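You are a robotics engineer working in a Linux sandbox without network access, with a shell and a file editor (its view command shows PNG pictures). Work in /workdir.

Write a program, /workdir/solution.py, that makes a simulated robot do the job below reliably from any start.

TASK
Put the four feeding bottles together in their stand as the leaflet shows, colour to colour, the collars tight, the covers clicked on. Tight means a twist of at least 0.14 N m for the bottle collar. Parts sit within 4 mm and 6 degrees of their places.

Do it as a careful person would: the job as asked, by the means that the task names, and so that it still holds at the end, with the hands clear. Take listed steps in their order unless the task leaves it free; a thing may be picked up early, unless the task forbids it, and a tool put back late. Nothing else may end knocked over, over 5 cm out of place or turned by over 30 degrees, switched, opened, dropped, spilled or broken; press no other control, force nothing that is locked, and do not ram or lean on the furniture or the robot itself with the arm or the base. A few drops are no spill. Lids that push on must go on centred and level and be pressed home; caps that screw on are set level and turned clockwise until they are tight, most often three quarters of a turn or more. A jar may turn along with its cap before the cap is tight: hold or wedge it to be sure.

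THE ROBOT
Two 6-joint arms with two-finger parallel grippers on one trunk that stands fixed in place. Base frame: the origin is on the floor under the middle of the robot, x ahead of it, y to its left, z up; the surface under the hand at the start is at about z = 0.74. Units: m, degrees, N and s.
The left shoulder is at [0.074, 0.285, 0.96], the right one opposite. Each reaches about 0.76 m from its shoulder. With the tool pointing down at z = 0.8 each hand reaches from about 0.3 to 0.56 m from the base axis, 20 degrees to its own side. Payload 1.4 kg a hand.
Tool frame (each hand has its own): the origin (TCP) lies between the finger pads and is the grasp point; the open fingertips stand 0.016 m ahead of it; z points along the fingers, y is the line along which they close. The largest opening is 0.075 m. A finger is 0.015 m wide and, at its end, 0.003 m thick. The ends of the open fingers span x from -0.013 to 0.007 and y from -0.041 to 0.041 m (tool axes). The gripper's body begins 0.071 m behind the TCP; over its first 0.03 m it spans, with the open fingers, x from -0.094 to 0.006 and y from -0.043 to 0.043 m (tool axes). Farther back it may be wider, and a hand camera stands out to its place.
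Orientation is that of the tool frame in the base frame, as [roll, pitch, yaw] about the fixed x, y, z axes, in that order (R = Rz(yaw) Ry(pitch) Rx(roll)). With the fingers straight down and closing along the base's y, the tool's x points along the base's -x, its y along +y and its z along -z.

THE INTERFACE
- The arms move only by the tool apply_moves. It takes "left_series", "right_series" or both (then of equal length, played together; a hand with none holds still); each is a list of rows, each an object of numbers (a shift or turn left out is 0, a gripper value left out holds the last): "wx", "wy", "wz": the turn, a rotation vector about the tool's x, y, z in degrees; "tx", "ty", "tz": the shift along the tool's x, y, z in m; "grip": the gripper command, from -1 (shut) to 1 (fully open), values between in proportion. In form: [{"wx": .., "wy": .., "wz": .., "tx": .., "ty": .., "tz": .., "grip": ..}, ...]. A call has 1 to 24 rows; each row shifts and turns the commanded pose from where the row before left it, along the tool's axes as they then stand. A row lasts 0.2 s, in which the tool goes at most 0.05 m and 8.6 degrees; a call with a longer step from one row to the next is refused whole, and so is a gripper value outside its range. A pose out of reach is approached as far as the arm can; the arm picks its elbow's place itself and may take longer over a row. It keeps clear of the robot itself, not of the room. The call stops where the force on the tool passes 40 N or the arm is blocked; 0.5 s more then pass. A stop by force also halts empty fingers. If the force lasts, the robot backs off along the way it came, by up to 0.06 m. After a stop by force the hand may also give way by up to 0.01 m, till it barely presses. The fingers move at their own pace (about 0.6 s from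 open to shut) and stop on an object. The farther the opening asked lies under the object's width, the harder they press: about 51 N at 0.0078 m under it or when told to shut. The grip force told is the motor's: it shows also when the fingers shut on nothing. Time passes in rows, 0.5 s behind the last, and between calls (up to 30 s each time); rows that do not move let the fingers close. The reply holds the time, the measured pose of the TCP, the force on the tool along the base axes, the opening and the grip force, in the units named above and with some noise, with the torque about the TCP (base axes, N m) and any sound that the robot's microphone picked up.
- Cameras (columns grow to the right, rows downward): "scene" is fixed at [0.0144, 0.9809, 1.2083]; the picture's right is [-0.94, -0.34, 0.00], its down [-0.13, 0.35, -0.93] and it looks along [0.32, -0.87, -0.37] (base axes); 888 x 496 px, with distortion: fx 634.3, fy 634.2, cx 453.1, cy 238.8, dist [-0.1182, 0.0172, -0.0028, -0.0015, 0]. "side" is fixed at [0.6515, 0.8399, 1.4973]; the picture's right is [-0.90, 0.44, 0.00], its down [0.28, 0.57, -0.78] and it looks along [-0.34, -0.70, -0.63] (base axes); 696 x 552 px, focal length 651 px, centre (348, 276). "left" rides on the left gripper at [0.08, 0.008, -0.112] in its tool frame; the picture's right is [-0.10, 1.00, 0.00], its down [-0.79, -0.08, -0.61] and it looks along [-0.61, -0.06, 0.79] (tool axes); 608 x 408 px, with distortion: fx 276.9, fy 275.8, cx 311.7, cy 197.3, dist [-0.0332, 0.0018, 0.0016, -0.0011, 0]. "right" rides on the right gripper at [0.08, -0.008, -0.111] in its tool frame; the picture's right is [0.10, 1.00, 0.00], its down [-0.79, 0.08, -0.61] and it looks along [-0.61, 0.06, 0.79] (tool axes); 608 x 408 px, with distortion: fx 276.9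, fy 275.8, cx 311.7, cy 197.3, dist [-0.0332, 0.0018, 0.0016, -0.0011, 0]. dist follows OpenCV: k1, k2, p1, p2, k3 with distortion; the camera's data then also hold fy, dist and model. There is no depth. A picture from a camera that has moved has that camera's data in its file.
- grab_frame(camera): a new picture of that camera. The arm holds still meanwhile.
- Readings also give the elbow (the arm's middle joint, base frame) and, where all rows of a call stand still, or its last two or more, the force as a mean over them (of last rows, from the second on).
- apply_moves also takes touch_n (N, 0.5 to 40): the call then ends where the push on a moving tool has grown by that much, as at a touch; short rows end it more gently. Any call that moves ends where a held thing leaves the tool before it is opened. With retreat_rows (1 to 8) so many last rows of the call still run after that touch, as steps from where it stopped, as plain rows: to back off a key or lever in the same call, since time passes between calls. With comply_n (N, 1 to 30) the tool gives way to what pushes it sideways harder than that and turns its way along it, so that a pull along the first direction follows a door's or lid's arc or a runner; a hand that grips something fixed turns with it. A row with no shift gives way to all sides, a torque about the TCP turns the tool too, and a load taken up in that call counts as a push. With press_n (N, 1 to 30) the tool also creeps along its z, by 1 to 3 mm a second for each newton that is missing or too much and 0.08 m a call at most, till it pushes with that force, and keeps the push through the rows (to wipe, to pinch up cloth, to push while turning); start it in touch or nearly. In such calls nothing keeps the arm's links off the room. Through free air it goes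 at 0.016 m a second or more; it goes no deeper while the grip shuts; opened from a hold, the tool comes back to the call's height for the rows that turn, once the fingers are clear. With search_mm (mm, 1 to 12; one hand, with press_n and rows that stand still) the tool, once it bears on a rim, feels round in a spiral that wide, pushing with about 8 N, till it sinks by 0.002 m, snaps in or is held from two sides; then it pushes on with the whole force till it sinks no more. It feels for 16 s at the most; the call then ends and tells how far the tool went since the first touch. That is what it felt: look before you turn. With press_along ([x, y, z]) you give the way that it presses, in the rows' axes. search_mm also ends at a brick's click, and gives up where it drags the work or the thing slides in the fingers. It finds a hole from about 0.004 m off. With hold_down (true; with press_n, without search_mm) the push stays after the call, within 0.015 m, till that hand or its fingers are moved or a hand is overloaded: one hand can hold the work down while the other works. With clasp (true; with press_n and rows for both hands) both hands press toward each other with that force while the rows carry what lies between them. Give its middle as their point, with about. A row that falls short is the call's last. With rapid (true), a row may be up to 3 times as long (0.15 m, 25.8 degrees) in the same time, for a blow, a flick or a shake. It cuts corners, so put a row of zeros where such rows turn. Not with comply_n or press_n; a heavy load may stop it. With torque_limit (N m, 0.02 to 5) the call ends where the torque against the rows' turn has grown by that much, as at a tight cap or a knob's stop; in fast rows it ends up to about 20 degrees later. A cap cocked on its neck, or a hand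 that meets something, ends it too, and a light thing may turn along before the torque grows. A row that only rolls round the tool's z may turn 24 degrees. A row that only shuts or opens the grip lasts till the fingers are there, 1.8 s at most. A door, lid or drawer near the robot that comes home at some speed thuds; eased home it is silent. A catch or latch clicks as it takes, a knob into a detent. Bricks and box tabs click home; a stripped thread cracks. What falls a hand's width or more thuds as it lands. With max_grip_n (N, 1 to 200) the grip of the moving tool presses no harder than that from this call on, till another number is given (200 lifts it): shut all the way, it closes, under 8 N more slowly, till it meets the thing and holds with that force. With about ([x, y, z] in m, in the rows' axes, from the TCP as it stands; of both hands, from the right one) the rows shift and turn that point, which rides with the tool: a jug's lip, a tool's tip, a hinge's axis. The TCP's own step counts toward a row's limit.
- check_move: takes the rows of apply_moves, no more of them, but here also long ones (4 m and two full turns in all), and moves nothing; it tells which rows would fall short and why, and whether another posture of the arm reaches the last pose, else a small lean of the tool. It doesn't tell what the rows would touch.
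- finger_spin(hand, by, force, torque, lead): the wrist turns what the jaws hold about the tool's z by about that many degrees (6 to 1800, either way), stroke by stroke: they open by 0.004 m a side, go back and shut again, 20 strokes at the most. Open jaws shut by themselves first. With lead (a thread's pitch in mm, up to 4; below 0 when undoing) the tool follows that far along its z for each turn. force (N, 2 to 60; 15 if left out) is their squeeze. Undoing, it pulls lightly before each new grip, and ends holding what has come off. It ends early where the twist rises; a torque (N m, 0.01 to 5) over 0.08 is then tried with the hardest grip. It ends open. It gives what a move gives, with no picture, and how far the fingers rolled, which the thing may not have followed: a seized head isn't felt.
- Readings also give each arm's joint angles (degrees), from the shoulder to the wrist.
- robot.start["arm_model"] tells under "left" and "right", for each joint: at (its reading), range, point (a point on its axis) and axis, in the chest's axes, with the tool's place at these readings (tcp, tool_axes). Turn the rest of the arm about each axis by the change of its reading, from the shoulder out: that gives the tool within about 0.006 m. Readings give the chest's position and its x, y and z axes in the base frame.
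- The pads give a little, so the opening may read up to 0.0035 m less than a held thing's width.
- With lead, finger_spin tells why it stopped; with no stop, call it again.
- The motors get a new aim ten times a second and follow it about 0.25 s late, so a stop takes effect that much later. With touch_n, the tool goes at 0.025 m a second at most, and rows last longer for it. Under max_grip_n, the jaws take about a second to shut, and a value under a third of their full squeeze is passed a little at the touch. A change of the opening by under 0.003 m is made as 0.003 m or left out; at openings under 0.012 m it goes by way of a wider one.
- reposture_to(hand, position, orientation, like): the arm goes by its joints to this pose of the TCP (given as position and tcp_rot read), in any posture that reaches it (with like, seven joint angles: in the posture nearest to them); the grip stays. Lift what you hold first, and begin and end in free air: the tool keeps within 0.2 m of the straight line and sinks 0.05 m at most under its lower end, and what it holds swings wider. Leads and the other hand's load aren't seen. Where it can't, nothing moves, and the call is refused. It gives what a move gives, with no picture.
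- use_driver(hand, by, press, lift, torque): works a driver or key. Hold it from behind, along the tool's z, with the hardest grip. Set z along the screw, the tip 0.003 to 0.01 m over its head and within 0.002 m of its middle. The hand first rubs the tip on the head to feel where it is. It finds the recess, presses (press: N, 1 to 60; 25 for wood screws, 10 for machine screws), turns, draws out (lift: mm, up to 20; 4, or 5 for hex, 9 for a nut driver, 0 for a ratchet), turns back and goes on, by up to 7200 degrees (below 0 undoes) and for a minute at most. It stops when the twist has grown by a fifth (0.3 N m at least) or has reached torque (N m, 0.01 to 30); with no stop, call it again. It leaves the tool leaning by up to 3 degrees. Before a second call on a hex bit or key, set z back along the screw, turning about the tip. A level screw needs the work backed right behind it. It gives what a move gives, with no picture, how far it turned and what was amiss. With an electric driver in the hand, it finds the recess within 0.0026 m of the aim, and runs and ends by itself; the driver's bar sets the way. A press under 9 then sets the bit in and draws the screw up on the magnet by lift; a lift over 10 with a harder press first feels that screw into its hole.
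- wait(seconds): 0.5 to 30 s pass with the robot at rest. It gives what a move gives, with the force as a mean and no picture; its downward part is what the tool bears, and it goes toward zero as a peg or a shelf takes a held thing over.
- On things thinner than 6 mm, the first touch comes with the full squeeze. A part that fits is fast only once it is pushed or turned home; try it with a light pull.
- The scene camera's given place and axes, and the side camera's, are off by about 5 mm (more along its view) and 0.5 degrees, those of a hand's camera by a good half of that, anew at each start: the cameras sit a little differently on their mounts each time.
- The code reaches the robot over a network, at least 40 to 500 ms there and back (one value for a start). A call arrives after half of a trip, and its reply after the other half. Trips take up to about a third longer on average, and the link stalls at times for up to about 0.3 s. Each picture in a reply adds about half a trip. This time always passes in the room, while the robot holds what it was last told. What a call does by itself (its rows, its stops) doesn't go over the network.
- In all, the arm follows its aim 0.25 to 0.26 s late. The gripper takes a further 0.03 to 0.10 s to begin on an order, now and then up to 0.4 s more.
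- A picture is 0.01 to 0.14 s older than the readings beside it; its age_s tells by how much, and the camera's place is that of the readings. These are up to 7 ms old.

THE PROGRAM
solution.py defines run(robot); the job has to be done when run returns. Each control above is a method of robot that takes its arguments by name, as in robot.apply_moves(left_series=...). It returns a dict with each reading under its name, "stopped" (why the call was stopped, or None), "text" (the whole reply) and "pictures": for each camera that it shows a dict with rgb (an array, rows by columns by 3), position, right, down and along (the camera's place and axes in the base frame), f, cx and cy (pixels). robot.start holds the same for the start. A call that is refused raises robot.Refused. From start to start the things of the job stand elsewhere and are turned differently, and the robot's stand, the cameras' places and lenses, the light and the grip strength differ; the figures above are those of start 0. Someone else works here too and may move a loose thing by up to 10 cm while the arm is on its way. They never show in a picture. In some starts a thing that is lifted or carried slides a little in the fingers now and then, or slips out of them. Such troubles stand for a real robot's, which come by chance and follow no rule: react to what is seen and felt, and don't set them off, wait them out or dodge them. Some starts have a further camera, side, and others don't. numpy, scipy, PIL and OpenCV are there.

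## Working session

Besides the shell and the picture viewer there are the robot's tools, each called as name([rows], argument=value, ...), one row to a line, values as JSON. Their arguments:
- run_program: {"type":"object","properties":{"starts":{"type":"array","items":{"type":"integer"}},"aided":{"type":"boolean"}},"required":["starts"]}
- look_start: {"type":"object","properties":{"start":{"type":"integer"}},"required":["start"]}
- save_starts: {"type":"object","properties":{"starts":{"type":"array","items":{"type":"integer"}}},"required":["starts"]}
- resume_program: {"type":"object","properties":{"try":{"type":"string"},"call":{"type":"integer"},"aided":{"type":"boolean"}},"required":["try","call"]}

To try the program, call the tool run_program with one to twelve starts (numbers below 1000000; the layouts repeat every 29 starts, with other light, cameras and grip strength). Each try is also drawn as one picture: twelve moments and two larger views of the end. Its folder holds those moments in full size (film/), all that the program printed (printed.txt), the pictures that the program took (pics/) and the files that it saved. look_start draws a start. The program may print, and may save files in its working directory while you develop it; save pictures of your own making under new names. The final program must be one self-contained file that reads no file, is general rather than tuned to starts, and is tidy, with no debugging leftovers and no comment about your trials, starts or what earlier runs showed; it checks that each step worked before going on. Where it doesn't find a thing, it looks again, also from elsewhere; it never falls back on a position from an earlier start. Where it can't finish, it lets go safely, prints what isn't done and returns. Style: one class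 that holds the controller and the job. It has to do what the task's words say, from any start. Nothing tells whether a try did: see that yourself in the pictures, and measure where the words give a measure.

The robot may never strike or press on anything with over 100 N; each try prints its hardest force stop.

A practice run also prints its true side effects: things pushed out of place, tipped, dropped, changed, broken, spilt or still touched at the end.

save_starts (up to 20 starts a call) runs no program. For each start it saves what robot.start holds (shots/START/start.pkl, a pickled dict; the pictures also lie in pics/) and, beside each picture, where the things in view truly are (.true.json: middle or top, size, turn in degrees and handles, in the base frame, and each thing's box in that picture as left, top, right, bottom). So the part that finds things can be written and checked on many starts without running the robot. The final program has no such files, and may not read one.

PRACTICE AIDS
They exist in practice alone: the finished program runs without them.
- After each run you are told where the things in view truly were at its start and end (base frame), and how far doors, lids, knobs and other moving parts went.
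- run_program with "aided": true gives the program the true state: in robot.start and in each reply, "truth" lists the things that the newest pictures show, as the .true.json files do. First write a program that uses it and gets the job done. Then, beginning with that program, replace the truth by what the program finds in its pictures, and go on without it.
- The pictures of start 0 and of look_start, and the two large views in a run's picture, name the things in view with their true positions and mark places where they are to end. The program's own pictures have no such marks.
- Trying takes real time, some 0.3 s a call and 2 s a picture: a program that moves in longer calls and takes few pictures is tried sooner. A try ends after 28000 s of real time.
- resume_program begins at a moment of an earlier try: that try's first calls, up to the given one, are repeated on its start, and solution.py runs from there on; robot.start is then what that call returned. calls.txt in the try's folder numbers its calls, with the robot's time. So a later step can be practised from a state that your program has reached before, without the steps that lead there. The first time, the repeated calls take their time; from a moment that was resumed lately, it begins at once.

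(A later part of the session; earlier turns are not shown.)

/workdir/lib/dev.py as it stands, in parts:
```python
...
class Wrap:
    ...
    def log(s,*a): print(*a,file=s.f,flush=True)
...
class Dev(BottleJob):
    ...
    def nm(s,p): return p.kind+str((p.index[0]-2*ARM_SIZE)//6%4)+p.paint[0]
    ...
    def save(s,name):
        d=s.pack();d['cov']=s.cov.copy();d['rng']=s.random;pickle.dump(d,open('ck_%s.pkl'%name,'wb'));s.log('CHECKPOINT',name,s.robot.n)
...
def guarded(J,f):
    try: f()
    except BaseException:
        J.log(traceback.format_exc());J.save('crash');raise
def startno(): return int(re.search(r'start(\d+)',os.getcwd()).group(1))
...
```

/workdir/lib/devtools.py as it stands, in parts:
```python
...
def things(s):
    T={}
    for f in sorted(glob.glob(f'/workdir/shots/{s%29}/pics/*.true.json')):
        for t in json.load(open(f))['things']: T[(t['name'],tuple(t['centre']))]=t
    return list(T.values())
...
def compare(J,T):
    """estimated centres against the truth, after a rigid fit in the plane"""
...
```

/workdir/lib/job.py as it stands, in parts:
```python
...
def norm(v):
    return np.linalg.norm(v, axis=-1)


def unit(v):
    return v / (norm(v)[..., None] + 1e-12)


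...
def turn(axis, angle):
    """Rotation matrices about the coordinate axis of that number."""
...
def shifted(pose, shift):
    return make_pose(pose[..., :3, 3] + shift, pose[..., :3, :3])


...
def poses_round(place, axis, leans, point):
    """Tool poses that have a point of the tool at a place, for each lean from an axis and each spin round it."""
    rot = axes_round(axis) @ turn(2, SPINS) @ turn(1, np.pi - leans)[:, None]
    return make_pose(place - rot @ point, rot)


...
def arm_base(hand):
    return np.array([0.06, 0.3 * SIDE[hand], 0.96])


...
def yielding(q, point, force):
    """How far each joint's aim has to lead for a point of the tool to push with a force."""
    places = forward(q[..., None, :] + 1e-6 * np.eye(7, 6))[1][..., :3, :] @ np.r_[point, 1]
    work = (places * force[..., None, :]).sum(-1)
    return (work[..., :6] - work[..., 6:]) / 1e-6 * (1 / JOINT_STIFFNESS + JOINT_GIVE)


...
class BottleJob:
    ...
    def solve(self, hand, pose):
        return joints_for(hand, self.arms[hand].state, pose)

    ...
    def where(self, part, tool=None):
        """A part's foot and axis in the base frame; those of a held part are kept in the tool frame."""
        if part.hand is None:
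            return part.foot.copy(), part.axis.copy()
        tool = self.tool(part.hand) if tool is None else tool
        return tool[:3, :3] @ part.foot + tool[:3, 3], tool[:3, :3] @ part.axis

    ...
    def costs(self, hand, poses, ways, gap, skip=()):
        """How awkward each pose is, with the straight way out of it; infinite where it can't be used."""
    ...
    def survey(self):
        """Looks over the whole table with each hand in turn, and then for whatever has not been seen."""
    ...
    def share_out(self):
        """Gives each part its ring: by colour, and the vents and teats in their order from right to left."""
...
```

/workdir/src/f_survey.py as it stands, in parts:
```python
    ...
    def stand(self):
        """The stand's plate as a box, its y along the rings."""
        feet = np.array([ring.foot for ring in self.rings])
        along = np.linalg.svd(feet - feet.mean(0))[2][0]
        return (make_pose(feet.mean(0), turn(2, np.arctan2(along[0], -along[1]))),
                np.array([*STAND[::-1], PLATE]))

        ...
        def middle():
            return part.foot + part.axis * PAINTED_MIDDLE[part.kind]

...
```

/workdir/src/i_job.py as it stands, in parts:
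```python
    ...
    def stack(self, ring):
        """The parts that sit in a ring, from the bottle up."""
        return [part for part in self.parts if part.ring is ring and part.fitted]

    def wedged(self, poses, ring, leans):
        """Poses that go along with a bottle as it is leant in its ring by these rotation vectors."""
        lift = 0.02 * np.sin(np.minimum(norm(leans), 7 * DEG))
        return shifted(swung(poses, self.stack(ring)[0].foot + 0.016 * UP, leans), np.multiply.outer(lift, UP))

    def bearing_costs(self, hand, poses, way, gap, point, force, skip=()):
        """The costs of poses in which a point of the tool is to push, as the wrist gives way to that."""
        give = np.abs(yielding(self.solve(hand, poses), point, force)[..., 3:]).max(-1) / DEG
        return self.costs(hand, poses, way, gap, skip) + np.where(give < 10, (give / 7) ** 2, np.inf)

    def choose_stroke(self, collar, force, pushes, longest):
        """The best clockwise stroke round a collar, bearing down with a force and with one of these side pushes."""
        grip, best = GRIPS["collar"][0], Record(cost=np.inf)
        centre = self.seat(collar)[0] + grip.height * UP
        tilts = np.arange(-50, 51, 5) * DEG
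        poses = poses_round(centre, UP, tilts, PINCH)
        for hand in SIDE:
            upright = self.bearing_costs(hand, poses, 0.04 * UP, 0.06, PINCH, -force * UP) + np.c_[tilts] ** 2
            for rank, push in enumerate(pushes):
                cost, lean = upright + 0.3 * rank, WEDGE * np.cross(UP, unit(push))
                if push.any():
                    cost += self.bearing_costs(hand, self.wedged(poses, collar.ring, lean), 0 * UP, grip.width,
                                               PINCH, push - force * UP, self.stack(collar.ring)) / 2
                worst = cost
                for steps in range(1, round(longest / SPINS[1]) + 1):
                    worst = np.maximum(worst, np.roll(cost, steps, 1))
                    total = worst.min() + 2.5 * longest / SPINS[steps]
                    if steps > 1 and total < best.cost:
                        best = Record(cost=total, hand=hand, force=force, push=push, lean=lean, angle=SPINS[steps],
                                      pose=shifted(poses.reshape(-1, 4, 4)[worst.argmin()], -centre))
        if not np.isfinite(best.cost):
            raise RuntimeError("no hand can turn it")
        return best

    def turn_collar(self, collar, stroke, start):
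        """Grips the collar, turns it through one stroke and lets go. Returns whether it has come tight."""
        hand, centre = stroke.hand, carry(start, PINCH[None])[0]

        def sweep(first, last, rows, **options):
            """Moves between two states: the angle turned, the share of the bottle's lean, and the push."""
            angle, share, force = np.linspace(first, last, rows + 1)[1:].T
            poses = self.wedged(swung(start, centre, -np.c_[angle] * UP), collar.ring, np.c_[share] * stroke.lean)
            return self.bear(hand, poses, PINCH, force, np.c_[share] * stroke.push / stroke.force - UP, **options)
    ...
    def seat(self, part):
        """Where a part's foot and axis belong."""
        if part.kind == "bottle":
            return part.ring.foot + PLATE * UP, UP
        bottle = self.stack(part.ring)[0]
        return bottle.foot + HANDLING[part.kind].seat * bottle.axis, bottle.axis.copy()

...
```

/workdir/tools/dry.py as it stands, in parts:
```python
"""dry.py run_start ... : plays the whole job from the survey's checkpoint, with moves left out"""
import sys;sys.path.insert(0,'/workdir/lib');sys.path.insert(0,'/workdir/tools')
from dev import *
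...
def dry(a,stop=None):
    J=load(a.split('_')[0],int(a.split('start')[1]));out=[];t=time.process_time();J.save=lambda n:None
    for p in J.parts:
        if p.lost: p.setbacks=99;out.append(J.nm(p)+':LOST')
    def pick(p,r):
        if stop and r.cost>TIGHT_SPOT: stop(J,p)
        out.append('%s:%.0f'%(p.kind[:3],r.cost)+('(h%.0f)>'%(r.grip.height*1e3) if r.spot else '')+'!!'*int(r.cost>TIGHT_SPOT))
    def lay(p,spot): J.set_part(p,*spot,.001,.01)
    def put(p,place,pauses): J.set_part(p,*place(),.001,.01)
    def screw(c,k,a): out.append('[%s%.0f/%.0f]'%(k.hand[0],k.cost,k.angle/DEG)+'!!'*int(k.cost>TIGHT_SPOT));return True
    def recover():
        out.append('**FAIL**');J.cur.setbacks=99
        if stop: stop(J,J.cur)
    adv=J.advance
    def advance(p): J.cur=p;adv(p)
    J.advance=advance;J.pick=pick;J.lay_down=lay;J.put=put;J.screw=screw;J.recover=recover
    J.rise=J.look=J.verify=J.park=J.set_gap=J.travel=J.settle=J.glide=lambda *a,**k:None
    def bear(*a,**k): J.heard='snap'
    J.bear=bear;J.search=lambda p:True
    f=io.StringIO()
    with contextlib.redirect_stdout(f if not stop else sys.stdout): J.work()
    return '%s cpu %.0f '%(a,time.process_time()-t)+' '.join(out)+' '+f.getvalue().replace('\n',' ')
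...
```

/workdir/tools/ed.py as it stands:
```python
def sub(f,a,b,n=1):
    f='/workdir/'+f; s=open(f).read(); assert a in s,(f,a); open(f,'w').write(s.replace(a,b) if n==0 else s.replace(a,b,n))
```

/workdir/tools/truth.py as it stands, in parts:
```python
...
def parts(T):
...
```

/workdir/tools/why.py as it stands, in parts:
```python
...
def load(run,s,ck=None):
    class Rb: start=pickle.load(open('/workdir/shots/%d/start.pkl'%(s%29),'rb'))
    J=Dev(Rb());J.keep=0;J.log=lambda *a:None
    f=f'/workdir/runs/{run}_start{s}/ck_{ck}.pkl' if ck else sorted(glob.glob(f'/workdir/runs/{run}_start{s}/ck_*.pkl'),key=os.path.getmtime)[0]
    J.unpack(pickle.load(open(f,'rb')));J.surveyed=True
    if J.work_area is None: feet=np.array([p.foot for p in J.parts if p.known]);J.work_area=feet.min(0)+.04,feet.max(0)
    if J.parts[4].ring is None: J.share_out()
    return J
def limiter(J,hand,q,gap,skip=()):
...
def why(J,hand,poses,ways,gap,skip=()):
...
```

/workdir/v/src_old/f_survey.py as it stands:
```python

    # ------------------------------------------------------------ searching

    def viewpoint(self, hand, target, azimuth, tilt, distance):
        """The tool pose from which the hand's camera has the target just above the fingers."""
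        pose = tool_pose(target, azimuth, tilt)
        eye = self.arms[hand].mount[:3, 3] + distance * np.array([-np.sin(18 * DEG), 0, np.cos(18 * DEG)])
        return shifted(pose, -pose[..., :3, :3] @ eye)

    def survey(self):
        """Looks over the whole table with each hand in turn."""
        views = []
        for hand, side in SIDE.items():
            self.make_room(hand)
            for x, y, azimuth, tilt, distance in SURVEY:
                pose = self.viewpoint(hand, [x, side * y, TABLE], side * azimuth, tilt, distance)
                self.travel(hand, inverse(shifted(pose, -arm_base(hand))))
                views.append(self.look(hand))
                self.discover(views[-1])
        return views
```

```bash
cd /workdir; sed -i "s/class Rb: start=pickle.load(open('\/workdir\/shots\/%d\/start.pkl'%(s%29),'rb'))/class Rb: start=pickle.load(open('\/workdir\/shots\/%d\/start.pkl'%(s%29),'rb'));Refused=KeyError/" tools/why.py; python - <<'E'
import sys;sys.path.insert(0,'/workdir/tools')
from ed import sub
sub('tools/dry.py',"        if p.lost: p.setbacks=99;out.append(J.nm(p)+':LOST')","        if p.lost and p.known: p.lost=False\n        if p.lost: p.setbacks=99;out.append(J.nm(p)+':LOST')")
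E
cat > tools/survey_only.py <<'E'
import sys;sys.path.insert(0,'/workdir/lib')
from dev import *
def run(robot):
    J=Dev(robot)
    def f():
        J.survey();J.share_out();J.save('0');J.log('LOST',[J.nm(p) for p in J.parts if p.lost]);J.log(compare(J,things(startno())))
    guarded(J,f);J.log('END t %.0f cpu %.0f'%(J.robot.t,time.process_time()))
E
cp tools/survey_only.py solution.py; ls shots | tr '\n' ' '; (python tools/dry.py $(cd runs; ls -d 023_* 025_* | grep -v "023_start0$") > /tmp/dry1.txt 2>&1 &)
```

```text
0 1 10 11 12 13 14 15 16 17 18 19 2 20 21 22 23 24 25 26 27 28 3 4 5 6 7 8 9 
```

run_program(starts=[19,20,21,23,24,27,28], aided=true)

```text
start 19: the program ran to its end; ended at 90 s after 50 calls; force stops 0; side effects: none; picture: runs/027_start19/film.png
truly, at the start (base frame, m): bottle stand middle [0.429, 0.101, 0.758], turned -86.0 degrees; feeding bottle middle [0.701, 0.324, 0.802], turned -140.0 degrees; vent tube middle [0.475, 0.571, 0.751], turned 9.0 degrees; latex teat middle [0.333, 0.229, 0.76], turned -79.0 degrees; feeding bottle middle [0.563, 0.166, 0.802], turned -47.0 degrees; vent tube middle [0.26, 0.405, 0.751], turned 151.0 degrees; latex teat middle [0.282, -0.007, 0.76], turned -49.0 degrees; feeding bottle middle [0.386, 0.59, 0.802], turned 175.0 degrees; vent tube middle [0.53, 0.262, 0.751], turned 8.0 degrees; latex teat middle [0.325, -0.283, 0.76], turned 46.0 degrees; feeding bottle middle [0.499, 0.408, 0.802], turned -118.0 degrees; vent tube middle [0.345, 0.162, 0.751], turned 37.0 degrees; latex teat middle [0.444, -0.282, 0.76], turned 38.0 degrees; bottle collar middle [0.525, -0.46, 0.75], turned 10.0 degrees; teat cover middle [0.585, 0.083, 0.765], turned -82.0 degrees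; bottle collar middle [0.587, -0.081, 0.75], turned 179.0 degrees
truly, at the end (base frame, m): bottle stand middle [0.429, 0.101, 0.758], turned -86.0 degrees; feeding bottle middle [0.701, 0.324, 0.802], turned -140.0 degrees; vent tube middle [0.475, 0.571, 0.751], turned 9.0 degrees; latex teat middle [0.333, 0.229, 0.76], turned -79.0 degrees; feeding bottle middle [0.563, 0.166, 0.802], turned -47.0 degrees; vent tube middle [0.26, 0.405, 0.751], turned 151.0 degrees; latex teat middle [0.282, -0.007, 0.76], turned -49.0 degrees; feeding bottle middle [0.386, 0.59, 0.802], turned 175.0 degrees; vent tube middle [0.53, 0.262, 0.751], turned 8.0 degrees; latex teat middle [0.325, -0.283, 0.76], turned 46.0 degrees; feeding bottle middle [0.499, 0.408, 0.802], turned -118.0 degrees; vent tube middle [0.345, 0.162, 0.751], turned 37.0 degrees; latex teat middle [0.444, -0.282, 0.76], turned 38.0 degrees; bottle collar middle [0.525, -0.46, 0.75], turned 10.0 degrees; teat cover middle [0.585, 0.083, 0.765], turned -82.0 degrees; bottle collar middle [0.587, -0.081, 0.75], turned 179.0 degrees

start 20: the program ran to its end; ended at 78 s after 50 calls; force stops 0; side effects: none; picture: runs/027_start20/film.png
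truly, at the start (base frame, m): bottle stand middle [0.436, 0.106, 0.758], turned -90.0 degrees; feeding bottle middle [0.595, 0.326, 0.802], turned -5.0 degrees; vent tube middle [0.344, 0.527, 0.751], turned 162.0 degrees; latex teat middle [0.435, -0.133, 0.76], turned 69.0 degrees; feeding bottle middle [0.507, 0.42, 0.802], turned 54.0 degrees; vent tube middle [0.511, 0.21, 0.755], turned 93.0 degrees; latex teat middle [0.223, -0.028, 0.76], turned -9.0 degrees; feeding bottle middle [0.541, 0.024, 0.802], turned -133.0 degrees; vent tube middle [0.259, 0.432, 0.751], turned 120.0 degrees; latex teat middle [0.372, -0.151, 0.76], turned 42.0 degrees; feeding bottle middle [0.593, 0.521, 0.802], turned -38.0 degrees; vent tube middle [0.52, 0.264, 0.751], turned -176.0 degrees; latex teat middle [0.55, -0.062, 0.76], turned 35.0 degrees; bottle collar middle [0.53, -0.445, 0.75], turned -63.0 degrees; teat cover middle [0.504, -0.349, 0.765], turned -136.0 degrees; bottle collar middle [0.616, -0.224, 0.75], turned 114.0 degrees
truly, at the end (base frame, m): bottle stand middle [0.436, 0.106, 0.758], turned -90.0 degrees; feeding bottle middle [0.595, 0.326, 0.802], turned -5.0 degrees; vent tube middle [0.344, 0.527, 0.751], turned 162.0 degrees; latex teat middle [0.435, -0.133, 0.76], turned 69.0 degrees; feeding bottle middle [0.507, 0.42, 0.802], turned 54.0 degrees; vent tube middle [0.511, 0.21, 0.755], turned 93.0 degrees; latex teat middle [0.223, -0.028, 0.76], turned -9.0 degrees; feeding bottle middle [0.541, 0.024, 0.802], turned -133.0 degrees; vent tube middle [0.259, 0.432, 0.751], turned 120.0 degrees; latex teat middle [0.372, -0.151, 0.76], turned 42.0 degrees; feeding bottle middle [0.593, 0.521, 0.802], turned -38.0 degrees; vent tube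 middle [0.52, 0.264, 0.751], turned -176.0 degrees; latex teat middle [0.55, -0.062, 0.76], turned 35.0 degrees; bottle collar middle [0.53, -0.445, 0.75], turned -63.0 degrees; teat cover middle [0.504, -0.349, 0.765], turned -136.0 degrees; bottle collar middle [0.616, -0.224, 0.75], turned 114.0 degrees

start 21: the program ran to its end; ended at 123 s after 63 calls; force stops 0; side effects: none; picture: runs/027_start21/film.png
truly, at the start (base frame, m): bottle stand middle [0.478, 0.128, 0.758], turned -91.0 degrees; feeding bottle middle [0.406, 0.361, 0.802], turned -62.0 degrees; vent tube middle [0.607, 0.291, 0.751], turned -42.0 degrees; latex teat middle [0.312, 0.116, 0.76], turned -142.0 degrees; feeding bottle middle [0.685, 0.478, 0.802], turned 165.0 degrees; vent tube middle [0.317, 0.51, 0.751], turned -115.0 degrees; latex teat middle [0.376, -0.011, 0.76], turned -123.0 degrees; feeding bottle middle [0.593, 0.499, 0.802], turned -9.0 degrees; vent tube middle [0.264, 0.294, 0.753], turned -71.0 degrees; latex teat middle [0.381, 0.112, 0.76], turned -35.0 degrees; feeding bottle middle [0.591, 0.404, 0.802], turned -169.0 degrees; vent tube middle [0.305, 0.206, 0.755], turned 81.0 degrees; latex teat middle [0.7, -0.239, 0.76], turned -101.0 degrees; bottle collar middle [0.301, -0.365, 0.75], turned 71.0 degrees; teat cover middle [0.331, -0.237, 0.765], turned 162.0 degrees; bottle collar middle [0.6, 0.082, 0.75], turned -127.0 degrees
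truly, at the end (base frame, m): bottle stand middle [0.478, 0.128, 0.758], turned -91.0 degrees; feeding bottle middle [0.406, 0.361, 0.802], turned -62.0 degrees; vent tube middle [0.607, 0.291, 0.751], turned -42.0 degrees; latex teat middle [0.312, 0.116, 0.76], turned -142.0 degrees; feeding bottle middle [0.685, 0.478, 0.802], turned 165.0 degrees; vent tube middle [0.317, 0.51, 0.751], turned -115.0 degrees; latex teat middle [0.376, -0.011, 0.76], turned -123.0 degrees; feeding bottle middle [0.593, 0.499, 0.802], turned -9.0 degrees; vent tube middle [0.264, 0.294, 0.753], turned -71.0 degrees; latex teat middle [0.381, 0.112, 0.76], turned -35.0 degrees; feeding bottle middle [0.591, 0.404, 0.802], turned -169.0 degrees; vent tube middle [0.305, 0.206, 0.755], turned 81.0 degrees; latex teat middle [0.7, -0.239, 0.76], turned -101.0 degrees; bottle collar middle [0.301, -0.365, 0.75], turned 71.0 degrees; teat cover middle [0.331, -0.237, 0.765], turned 162.0 degrees; bottle collar middle [0.6, 0.082, 0.75], turned -127.0 degrees

start 23: the program ran to its end; ended at 86 s after 50 calls; force stops 0; side effects: none; picture: runs/027_start23/film.png
truly, at the start (base frame, m): bottle stand middle [0.477, 0.151, 0.758], turned -90.0 degrees; feeding bottle middle [0.529, 0.523, 0.802], turned -73.0 degrees; vent tube middle [0.34, 0.415, 0.751], turned 103.0 degrees; latex teat middle [0.258, 0.003, 0.76], turned -67.0 degrees; feeding bottle middle [0.687, 0.304, 0.802], turned 7.0 degrees; vent tube middle [0.457, 0.467, 0.751], turned -166.0 degrees; latex teat middle [0.275, -0.141, 0.76], turned -70.0 degrees; feeding bottle middle [0.618, 0.213, 0.802], turned -46.0 degrees; vent tube middle [0.288, 0.129, 0.751], turned 80.0 degrees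; latex teat middle [0.251, 0.219, 0.76], turned -57.0 degrees; feeding bottle middle [0.368, 0.572, 0.802], turned -100.0 degrees; vent tube middle [0.374, 0.178, 0.754], turned 112.0 degrees; latex teat middle [0.671, -0.316, 0.76], turned -138.0 degrees; bottle collar middle [0.602, 0.076, 0.75], turned 117.0 degrees; teat cover middle [0.603, -0.228, 0.765], turned -111.0 degrees; bottle collar middle [0.4, -0.138, 0.75], turned 0.0 degrees
truly, at the end (base frame, m): bottle stand middle [0.477, 0.151, 0.758], turned -90.0 degrees; feeding bottle middle [0.529, 0.523, 0.802], turned -73.0 degrees; vent tube middle [0.34, 0.415, 0.751], turned 103.0 degrees; latex teat middle [0.258, 0.003, 0.76], turned -67.0 degrees; feeding bottle middle [0.687, 0.304, 0.802], turned 7.0 degrees; vent tube middle [0.457, 0.467, 0.751], turned -166.0 degrees; latex teat middle [0.275, -0.141, 0.76], turned -70.0 degrees; feeding bottle middle [0.618, 0.213, 0.802], turned -46.0 degrees; vent tube middle [0.288, 0.129, 0.751], turned 80.0 degrees; latex teat middle [0.251, 0.219, 0.76], turned -57.0 degrees; feeding bottle middle [0.368, 0.572, 0.802], turned -100.0 degrees; vent tube middle [0.374, 0.178, 0.754], turned 112.0 degrees; latex teat middle [0.671, -0.316, 0.76], turned -138.0 degrees; bottle collar middle [0.602, 0.076, 0.75], turned 117.0 degrees; teat cover middle [0.603, -0.228, 0.765], turned -111.0 degrees; bottle collar middle [0.4, -0.138, 0.75], turned 0.0 degrees

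start 24: the program ran to its end; ended at 97 s after 53 calls; force stops 0; side effects: none; picture: runs/027_start24/film.png
truly, at the start (base frame, m): bottle stand middle [0.452, 0.109, 0.758], turned -91.0 degrees; feeding bottle middle [0.603, 0.31, 0.802], turned -121.0 degrees; vent tube middle [0.261, 0.189, 0.751], turned -157.0 degrees; latex teat middle [0.669, 0.114, 0.76], turned -170.0 degrees; feeding bottle middle [0.484, 0.447, 0.802], turned -68.0 degrees; vent tube middle [0.371, 0.279, 0.751], turned -123.0 degrees; latex teat middle [0.512, -0.126, 0.76], turned -18.0 degrees; feeding bottle middle [0.506, 0.366, 0.802], turned 6.0 degrees; vent tube middle [0.382, 0.047, 0.755], turned -110.0 degrees; latex teat middle [0.372, -0.257, 0.76], turned -178.0 degrees; feeding bottle middle [0.391, 0.463, 0.802], turned -141.0 degrees; vent tube middle [0.315, 0.373, 0.755], turned -167.0 degrees; latex teat middle [0.317, -0.266, 0.76], turned -14.0 degrees; bottle collar middle [0.453, -0.321, 0.75], turned -122.0 degrees; teat cover middle [0.55, 0.116, 0.765], turned 45.0 degrees; bottle collar middle [0.575, -0.394, 0.75], turned -62.0 degrees
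truly, at the end (base frame, m): bottle stand middle [0.452, 0.109, 0.758], turned -91.0 degrees; feeding bottle middle [0.603, 0.31, 0.802], turned -121.0 degrees; vent tube middle [0.261, 0.189, 0.751], turned -157.0 degrees; latex teat middle [0.669, 0.114, 0.76], turned -170.0 degrees; feeding bottle middle [0.484, 0.447, 0.802], turned -68.0 degrees; vent tube middle [0.371, 0.279, 0.751], turned -123.0 degrees; latex teat middle [0.512, -0.126, 0.76], turned -18.0 degrees; feeding bottle middle [0.506, 0.366, 0.802], turned 6.0 degrees; vent tube middle [0.382, 0.047, 0.755], turned -110.0 degrees; latex teat middle [0.372, -0.257, 0.76], turned -178.0 degrees; feeding bottle middle [0.391, 0.463, 0.802], turned -141.0 degrees; vent tube middle [0.315, 0.373, 0.755], turned -167.0 degrees; latex teat middle [0.317, -0.266, 0.76], turned -14.0 degrees; bottle collar middle [0.453, -0.321, 0.75], turned -122.0 degrees; teat cover middle [0.55, 0.116, 0.765], turned 45.0 degrees; bottle collar middle [0.575, -0.394, 0.75], turned -62.0 degrees

start 27: the program ran to its end; ended at 94 s after 52 calls; force stops 0; side effects: none; picture: runs/027_start27/film.png
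truly, at the start (base frame, m): bottle stand middle [0.429, 0.05, 0.758], turned -89.0 degrees; feeding bottle middle [0.592, 0.158, 0.802], turned -168.0 degrees; vent tube middle [0.265, 0.247, 0.755], turned 81.0 degrees; latex teat middle [0.338, 0.169, 0.76], turned -38.0 degrees; feeding bottle middle [0.574, 0.43, 0.802], turned 154.0 degrees; vent tube middle [0.34, 0.449, 0.751], turned 47.0 degrees; latex teat middle [0.231, -0.122, 0.76], turned 6.0 degrees; feeding bottle middle [0.438, 0.306, 0.802], turned -137.0 degrees; vent tube middle [0.331, -0.039, 0.751], turned 18.0 degrees; latex teat middle [0.552, -0.047, 0.76], turned -71.0 degrees; feeding bottle middle [0.256, 0.44, 0.802], turned 30.0 degrees; vent tube middle [0.541, 0.072, 0.751], turned -26.0 degrees; latex teat middle [0.285, 0.024, 0.76], turned 133.0 degrees; bottle collar middle [0.398, -0.335, 0.75], turned -120.0 degrees; teat cover middle [0.502, -0.458, 0.765], turned -172.0 degrees; bottle collar middle [0.29, -0.214, 0.75], turned -22.0 degrees
truly, at the end (base frame, m): bottle stand middle [0.429, 0.05, 0.758], turned -89.0 degrees; feeding bottle middle [0.592, 0.158, 0.802], turned -168.0 degrees; vent tube middle [0.265, 0.247, 0.755], turned 81.0 degrees; latex teat middle [0.338, 0.169, 0.76], turned -38.0 degrees; feeding bottle middle [0.574, 0.43, 0.802], turned 154.0 degrees; vent tube middle [0.34, 0.449, 0.751], turned 47.0 degrees; latex teat middle [0.231, -0.122, 0.76], turned 6.0 degrees; feeding bottle middle [0.438, 0.306, 0.802], turned -137.0 degrees; vent tube middle [0.331, -0.039, 0.751], turned 18.0 degrees; latex teat middle [0.552, -0.047, 0.76], turned -71.0 degrees; feeding bottle middle [0.256, 0.44, 0.802], turned 30.0 degrees; vent tube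 middle [0.541, 0.072, 0.751], turned -26.0 degrees; latex teat middle [0.285, 0.024, 0.76], turned 133.0 degrees; bottle collar middle [0.398, -0.335, 0.75], turned -120.0 degrees; teat cover middle [0.502, -0.458, 0.765], turned -172.0 degrees; bottle collar middle [0.29, -0.214, 0.75], turned -22.0 degrees

start 28: the program ran to its end; ended at 78 s after 50 calls; force stops 0; side effects: none; picture: runs/027_start28/film.png
truly, at the start (base frame, m): bottle stand middle [0.426, 0.15, 0.758], turned -90.0 degrees; feeding bottle middle [0.554, 0.29, 0.802], turned 84.0 degrees; vent tube middle [0.363, 0.415, 0.751], turned 161.0 degrees; latex teat middle [0.338, -0.018, 0.76], turned -172.0 degrees; feeding bottle middle [0.585, 0.572, 0.802], turned 159.0 degrees; vent tube middle [0.491, 0.398, 0.751], turned 40.0 degrees; latex teat middle [0.325, -0.216, 0.76], turned 89.0 degrees; feeding bottle middle [0.533, 0.073, 0.802], turned -9.0 degrees; vent tube middle [0.22, 0.22, 0.755], turned -19.0 degrees; latex teat middle [0.328, 0.06, 0.76], turned 4.0 degrees; feeding bottle middle [0.459, 0.553, 0.802], turned 172.0 degrees; vent tube middle [0.322, 0.142, 0.751], turned -139.0 degrees; latex teat middle [0.639, -0.12, 0.76], turned 59.0 degrees; bottle collar middle [0.237, -0.156, 0.75], turned -117.0 degrees; teat cover middle [0.539, -0.069, 0.765], turned 44.0 degrees; bottle collar middle [0.267, -0.045, 0.75], turned -63.0 degrees
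truly, at the end (base frame, m): bottle stand middle [0.426, 0.15, 0.758], turned -90.0 degrees; feeding bottle middle [0.554, 0.29, 0.802], turned 84.0 degrees; vent tube middle [0.363, 0.415, 0.751], turned 161.0 degrees; latex teat middle [0.338, -0.018, 0.76], turned -172.0 degrees; feeding bottle middle [0.585, 0.572, 0.802], turned 159.0 degrees; vent tube middle [0.491, 0.398, 0.751], turned 40.0 degrees; latex teat middle [0.325, -0.216, 0.76], turned 89.0 degrees; feeding bottle middle [0.533, 0.073, 0.802], turned -9.0 degrees; vent tube middle [0.22, 0.22, 0.755], turned -19.0 degrees; latex teat middle [0.328, 0.06, 0.76], turned 4.0 degrees; feeding bottle middle [0.459, 0.553, 0.802], turned 172.0 degrees; vent tube middle [0.322, 0.142, 0.751], turned -139.0 degrees; latex teat middle [0.639, -0.12, 0.76], turned 59.0 degrees; bottle collar middle [0.237, -0.156, 0.75], turned -117.0 degrees; teat cover middle [0.539, -0.069, 0.765], turned 44.0 degrees; bottle collar middle [0.267, -0.045, 0.75], turned -63.0 degrees
```

```bash
cd /workdir; for d in runs/027_*; do echo $d $(tail -n3 $d/log.txt | cut -c1-200); done; sleep 300; cat /tmp/dry1.txt
```

```text
runs/027_start19 LOST [] shift [-2.91 -0.81 -0.09] turn 0.05 err b1.2 v0.1 t0.4 b0.5 v0.7 t0.8 b0.4 v0.4 t0.7 b0.8 v0.8 t1.1 c0.6 c0.7 c0.4 miss [] END t 89 cpu 14
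runs/027_start20 LOST [] shift [-6.92 8.21 -0.16] turn 0.91 err b0.9 v2.2 t1.2 b1.3 v0.7 t1.2 b0.2 v1.1 t1.3 b2.2 v1.4 t0.8 c2.2 c1.6 c1.3 miss [] END t 77 cpu 14
runs/027_start21 LOST [] shift [-0.62 1.04 0.16] turn 0.21 err b0.3 v0.4 t0.1 b1.4 v1.0 t0.8 b1.8 v1.0 t0.3 b0.5 v0.8 t1.0 c0.8 c0.5 c0.5 miss [] END t 122 cpu 27
runs/027_start23 LOST [] shift [-4.91 2.34 -0.2 ] turn 0.10 err b0.7 v0.3 t0.8 b0.9 v1.4 t1.8 b0.9 v0.2 t0.7 b1.5 v0.0 t1.4 c0.6 c1.1 c0.8 miss [] END t 86 cpu 12
runs/027_start24 LOST [] shift [ 11.67 -11.21 -0.04] turn -1.39 err b0.5 v0.8 t0.8 b1.0 v0.6 t0.4 b0.7 v0.9 t1.1 b1.1 v0.9 t0.7 c1.0 c0.4 c1.3 miss [] END t 96 cpu 15
runs/027_start27 LOST [] shift [ 4.15 -1.65 -0.11] turn -0.39 err b0.7 v0.1 t0.6 b0.9 v0.6 t0.9 b0.5 v0.8 t0.3 b1.1 v0.7 t0.5 c0.8 c1.4 c0.5 miss [] END t 94 cpu 20
runs/027_start28 LOST [] shift [ 7.38 -2.34 -0.16] turn -0.44 err b0.5 v1.2 t0.8 b0.9 v0.4 t0.9 b0.4 v0.7 t0.3 b0.8 v0.4 t0.6 c0.3 c0.4 c0.6 miss [] END t 78 cpu 14
023_start1 cpu 56 vent3p:LOST ven:5(h90)> ven:5(h90)> bot:2 bot:2 bot:2 bot:2 ven:4 ven:4 ven:4 tea:2 tea:2 tea:3 col:3 [r6/180] [r6/70] col:3 [l6/200] [l6/70] col:3 [r5/210] [r5/70] cov:2 cov:2 cov:2 
023_start12 cpu 51 bot:2 bot:2 bot:2 bot:2 ven:4 ven:6(h90)> ven:4 ven:4 ven:4 tea:3 tea:3 tea:3 tea:2 col:3 [r9/100] [r9/50] col:3 [r8/120] [r7/70] col:3 [l9/130] [l8/70] col:3 [l7/130] [l6/70] cov:2 cov:3 **FAIL** cov:4 cov:3 **FAIL** The cover for the blue ring: no hand can press it. The cover for the yellow ring: no hand can press it. 
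023_start22 cpu 72 bot:1 bot:2 bot:2 bot:1 ven:5 ven:5 ven:5 ven:27!! tea:2 tea:3 tea:3 tea:3 col:3 [l5/210] [l6/70] col:3 [l7/140] [r6/70] col:3 [l5/200] [l6/70] col:2 [r6/210] [r6/70] cov:2 cov:2 cov:3 cov:3 
023_start25 cpu 79 bot:1 bot:2 bot:1 bot:2 ven:4 ven:4 ven:6(h90)> ven:4 ven:6 tea:2 tea:2 tea:2 tea:2 col:2 [r6/210] [r6/70] col:3 [l5/210] [l6/70] col:3 [l5/210] [l6/70] col:3 [r5/200] [r6/70] cov:2 cov:2 cov:3 cov:3 
023_start26 cpu 44 bot:2 bot:2 bot:1 bot:1 ven:4 ven:4 ven:9(h58)> ven:5 ven:4 tea:2 tea:2 tea:3 tea:3 col:3 [r7/150] [r6/70] col:3 [l5/210] [l6/70] col:3 [r7/130] [r6/70] col:3 [r7/150] [r6/70] cov:2 cov:3 cov:2 cov:3 
023_start5 cpu 56 bot:1 bot:2 bot:3 bot:2 ven:5 ven:4 ven:4 ven:4 tea:2 tea:2 tea:2 tea:2 col:3 [r7/160] [r6/70] col:3 [l7/140] [l6/70] col:3 [r7/140] [r6/70] col:4 [r8/120] [r7/70] cov:2 cov:2 cov:3 cov:3 
023_start6 cpu 33 bot:2 bot:2 bot:2 bot:2 ven:4 ven:4 ven:4 ven:4 tea:2 tea:3 tea:4 tea:3 col:3 [l12/70] **FAIL** col:3 [r10/90] **FAIL** col:3 [l9/110] [l8/70] col:7(h11)> col:3 [l10/100] [l9/50] cov:5(h20)> cov:2 **FAIL** cov:4 **FAIL** The collar for the yellow ring: no hand can turn it. The collar for the green ring: no hand can turn it. The cover for the pink ring: no hand can press it. The cover for the blue ring: no hand can press it. 
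023_start7 cpu 68 bot:2 bot:1 bot:2 bot:2 ven:6(h90)> ven:4 ven:4 ven:4 ven:10(h58)> ven:4 tea:2 tea:2 tea:2 tea:2 col:2 [r6/190] [r6/70] col:2 [r5/200] [r6/70] col:3 [l6/190] [l6/70] col:3 [r7/130] [l7/70] cov:2 **FAIL** cov:2 cov:2 cov:2 The cover for the blue ring: no hand can press it. 
023_start8 cpu 65 ven:10(h90)> bot:2 bot:2 bot:1 bot:2 ven:4 ven:4 ven:7(h90)> ven:4 ven:6 tea:2 tea:2 tea:3 tea:10(h32)> tea:2 col:3 [r8/130] [r7/70] col:3 [l9/100] [r8/60] col:8(h11)> col:3 [l7/130] [l6/70] **FAIL** cov:4 cov:2 **FAIL** The collar for the blue ring: no hand can get it to its place. The cover for the yellow ring: no hand can get it to its place. 
025_start10 cpu 14 bot:1 ven:4 tea:2 col:3 [l5/200] [l5/70] cov:3 
025_start11 cpu 15 ven:5(h90)> ven:5(h90)> ven:7(h90)> bot:1 ven:4 tea:2 col:3 [l6/210] [l6/70] cov:3 
025_start13 cpu 12 bot:1 ven:4 tea:2 col:3 [l5/210] [l5/70] cov:4 
025_start14 cpu 11 bot:1 ven:4 tea:2 col:3 [l5/200] [l5/70] cov:3 
025_start15 cpu 12 bot:1 ven:4 tea:2 col:2 [l5/210] [l6/70] cov:3 
025_start16 cpu 13 bot:1 ven:5 tea:2 col:3 [l7/150] [l6/70] cov:3 
025_start17 cpu 14 ven:5(h90)> bot:1 ven:4 tea:2 col:3 [l7/150] [l6/70] cov:3 
025_start18 cpu 16 ven:5(h90)> bot:2 ven:4 tea:2 col:4 [l5/210] [l6/70] cov:4 
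025_start2 cpu 13 ven:6(h90)> bot:1 ven:4 tea:2 col:3 [l5/210] [l5/70] cov:3 
025_start3 cpu 15 bot:1 ven:4 tea:2 col:3 [l5/200] [l5/70] cov:3 
025_start4 cpu 14 bot:1 ven:4 tea:2 col:2 [r6/210] [r5/70] cov:2 
025_start9 cpu 10 bot:2 ven:4 tea:2 col:3 [l5/210] [l5/70] cov:2 
```

```bash
cd /workdir; python - <<'E'
import sys;sys.path.insert(0,'/workdir/tools')
from ed import sub
sub('tools/why.py',"    if J.parts[4].ring is None: J.share_out()\n","    if J.parts[4].ring is None or not ck:\n        J.share_out()\n        for p in J.parts: p.setbacks=0\n")
E
cat > /tmp/a.py <<'E'
import sys;sys.path.insert(0,'/workdir/tools')
from why import *
runs=[os.path.basename(d) for d in sorted(glob.glob('/workdir/runs/02[357]_*'))]
for a in runs:
    J=load(a[:3],int(a.split('start')[1]));o=[]
    for ring in sorted(J.rings,key=lambda r:r.foot[1]):
        top=ring.foot+0.181*UP;best=(0,0)
        tilts=np.arange(-50,51,2.5)*DEG;poses=shifted(poses_round(0*UP,UP,tilts,FINGERTIP),top)
        for h in SIDE:
            c=J.costs(h,poses,0.03*UP,0);g=np.abs(yielding(J.solve(h,poses),FINGERTIP,-UP)[...,3:]).max(-1)/DEG
            f=np.where(c<20,10/g,0)
            if f.max()>best[0]: best=(f.max(),tilts[f.max(1).argmax()]/DEG)
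        o.append('%.0f:%.0fN@%.0f'%(1e3*min(norm((top-arm_base(h))[:2]) for h in SIDE),min(best[0],99),best[1]))
    print(a,*o)
E
python /tmp/a.py
```

```text
023_start0 468:99N@12 506:50N@22 490:80N@18 449:99N@12
023_start1 388:99N@15 423:99N@7 473:99N@12 433:99N@12
023_start12 517:39N@22 558:21N@38 540:23N@38 509:36N@25
023_start22 430:99N@15 479:99N@18 440:99N@10 403:99N@15
023_start25 397:99N@10 443:99N@10 442:99N@7 398:99N@7
023_start26 501:45N@22 483:73N@15 481:80N@15 423:99N@12
023_start5 450:99N@15 473:99N@15 512:47N@25 496:54N@18
023_start6 584:16N@50 590:15N@48 557:19N@40 537:23N@35
023_start7 432:99N@7 464:99N@10 510:33N@25 465:96N@12
023_start8 514:50N@22 558:23N@38 517:44N@22 489:99N@18
025_start10 446:99N@10 396:99N@10 361:99N@10 346:99N@10
025_start11 425:99N@10 459:99N@10 502:38N@25 454:99N@10
025_start13 448:99N@10 406:99N@15 369:99N@15 351:99N@12
025_start14 486:85N@15 439:99N@15 385:99N@15 346:99N@15
025_start15 436:99N@5 422:99N@7 384:99N@12 366:99N@12
025_start16 438:99N@15 476:99N@10 501:67N@22 459:99N@15
025_start17 449:99N@7 489:53N@18 497:64N@20 457:99N@15
025_start18 462:99N@12 483:57N@15 444:99N@7 421:99N@7
025_start2 497:40N@25 505:32N@25 452:99N@7 413:99N@7
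025_start3 427:99N@7 474:67N@12 434:99N@7 394:99N@15
025_start4 441:99N@10 496:41N@25 461:99N@10 436:99N@7
025_start9 414:99N@12 458:99N@10 445:99N@12 400:99N@15
027_start19 469:99N@12 450:99N@12 403:99N@12 372:99N@12
027_start20 467:99N@12 459:99N@15 418:99N@15 395:99N@15
027_start21 512:34N@28 475:99N@15 442:99N@15 427:99N@15
027_start23 513:41N@28 469:99N@12 439:99N@15 427:99N@15
027_start24 479:68N@15 445:99N@7 406:99N@7 385:99N@7
027_start27 431:99N@7 473:99N@12 421:99N@12 383:99N@12
027_start28 461:99N@12 411:99N@10 376:99N@10 362:99N@10
```

```bash
cd /workdir; cat > /tmp/e.py <<'E'
import sys;sys.path.insert(0,'/workdir/tools')
from ed import sub
s=open('/workdir/src/i_job.py').read()
a=s.index('    def choose_stroke(');b=s.index('    def turn_collar(')
s=s[:a]+'''    def side_pushes(self, ring, size):
        """Level pushes of a size that will not tip the stand, each with a cost; the best is towards its middle."""
        pose = self.stand()[0]
        inward = pose[:3, 1] * np.sign(pose[:3, 1] @ (pose[:3, 3] - ring.foot))
        ways = [(0, 0), (180, 0.3), (45, 1), (-45, 1), (135, 1.2), (-135, 1.2)] if size else [(0, 0)]
        return [(size * turn(2, angle * DEG) @ inward, cost) for angle, cost in ways]

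    def choose_stroke(self, collar, force, push, longest):
        """The best clockwise stroke round a collar, bearing down with that force or less and pushing it aside."""
        grip, best = GRIPS["collar"][0], Record(cost=np.inf)
        centre = self.seat(collar)[0] + grip.height * UP
        tilts = np.arange(-55, 56, 5) * DEG
        poses = poses_round(centre, UP, tilts, PINCH)
        for down, penalty in ((force, 0), (0.85 * force, 3), (0.7 * force, 6)):
            for hand in SIDE:
                upright = self.bearing_costs(hand, poses, 0.04 * UP, 0.06, PINCH, -down * UP) + np.c_[tilts] ** 2
                for side, cost in self.side_pushes(collar.ring, push):
                    cost, lean = cost + upright + penalty, WEDGE * np.cross(UP, unit(side))
                    if push and cost.min() + 2.5 < best.cost:
                        cost += self.bearing_costs(hand, self.wedged(poses, collar.ring, lean), 0 * UP, grip.width,
                                                   PINCH, side - down * UP, self.stack(collar.ring)) / 2
                    worst = cost
                    for steps in range(1, round(longest / SPINS[1]) + 1):
                        worst = np.maximum(worst, np.roll(cost, steps, 1))
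                        total = worst.min() + 2.5 * longest / SPINS[steps]
                        if steps > 1 and total < best.cost:
                            pose = shifted(poses.reshape(-1, 4, 4)[worst.argmin()], -centre)
                            best = Record(cost=total, hand=hand, force=down, push=side, lean=lean, pose=pose,
                                          angle=SPINS[steps])
        if not np.isfinite(best.cost):
            raise RuntimeError("no hand can turn it")
        return best

'''+s[b:]
open('/workdir/src/i_job.py','w').write(s)
E
grep -n "def stand" -A8 src/f_survey.py; grep -h "STROKE" runs/025_start1[0-3]/log.txt | head
```

```text
70:    def stand(self):
71-        """The stand's plate as a box, its y along the rings."""
72-        feet = np.array([ring.foot for ring in self.rings])
73-        along = np.linalg.svd(feet - feet.mean(0))[2][0]
74-        return (make_pose(feet.mean(0), turn(2, np.arctan2(along[0], -along[1]))),
75-                np.array([*STAND[::-1], PLATE]))
76-
77-    def fixtures(self):
78-        return [*self.boxes.values()] + ([self.stand()] if self.surveyed else [])
 STROKE left cost 5.7 angle 210 z [-0.02  0.09 -1.  ] lean [ 0.  0. -0.]
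 STROKE left cost 5.5 angle 70 z [ 0.    0.09 -1.  ] lean [ 8.99  0.43 -0.  ]
 STROKE left cost 5.2 angle 70 z [ 0.03  0.08 -1.  ] lean [ 8.99  0.42 -0.  ]
 STROKE left cost 5.5 angle 70 z [ 0.02  0.09 -1.  ] lean [ 8.99  0.42 -0.  ]
 STROKE left cost 5.9 angle 70 z [-0.  0. -1.] lean [ 8.99  0.42 -0.  ]
 STROKE left cost 6.5 angle 210 z [ 0.02  0.09 -1.  ] lean [ 0.  0. -0.]
 STROKE left cost 5.6 angle 70 z [ 0.24 -0.09 -0.97] lean [ 9.    0.12 -0.  ]
 STROKE left cost 5.3 angle 70 z [ 0.25 -0.04 -0.97] lean [ 9.    0.05 -0.  ]
 STROKE left cost 5.6 angle 70 z [ 0.24 -0.09 -0.97] lean [ 9.    0.05 -0.  ]
 STROKE left cost 5.9 angle 70 z [ 0.25 -0.04 -0.97] lean [ 9.    0.05 -0.  ]
```

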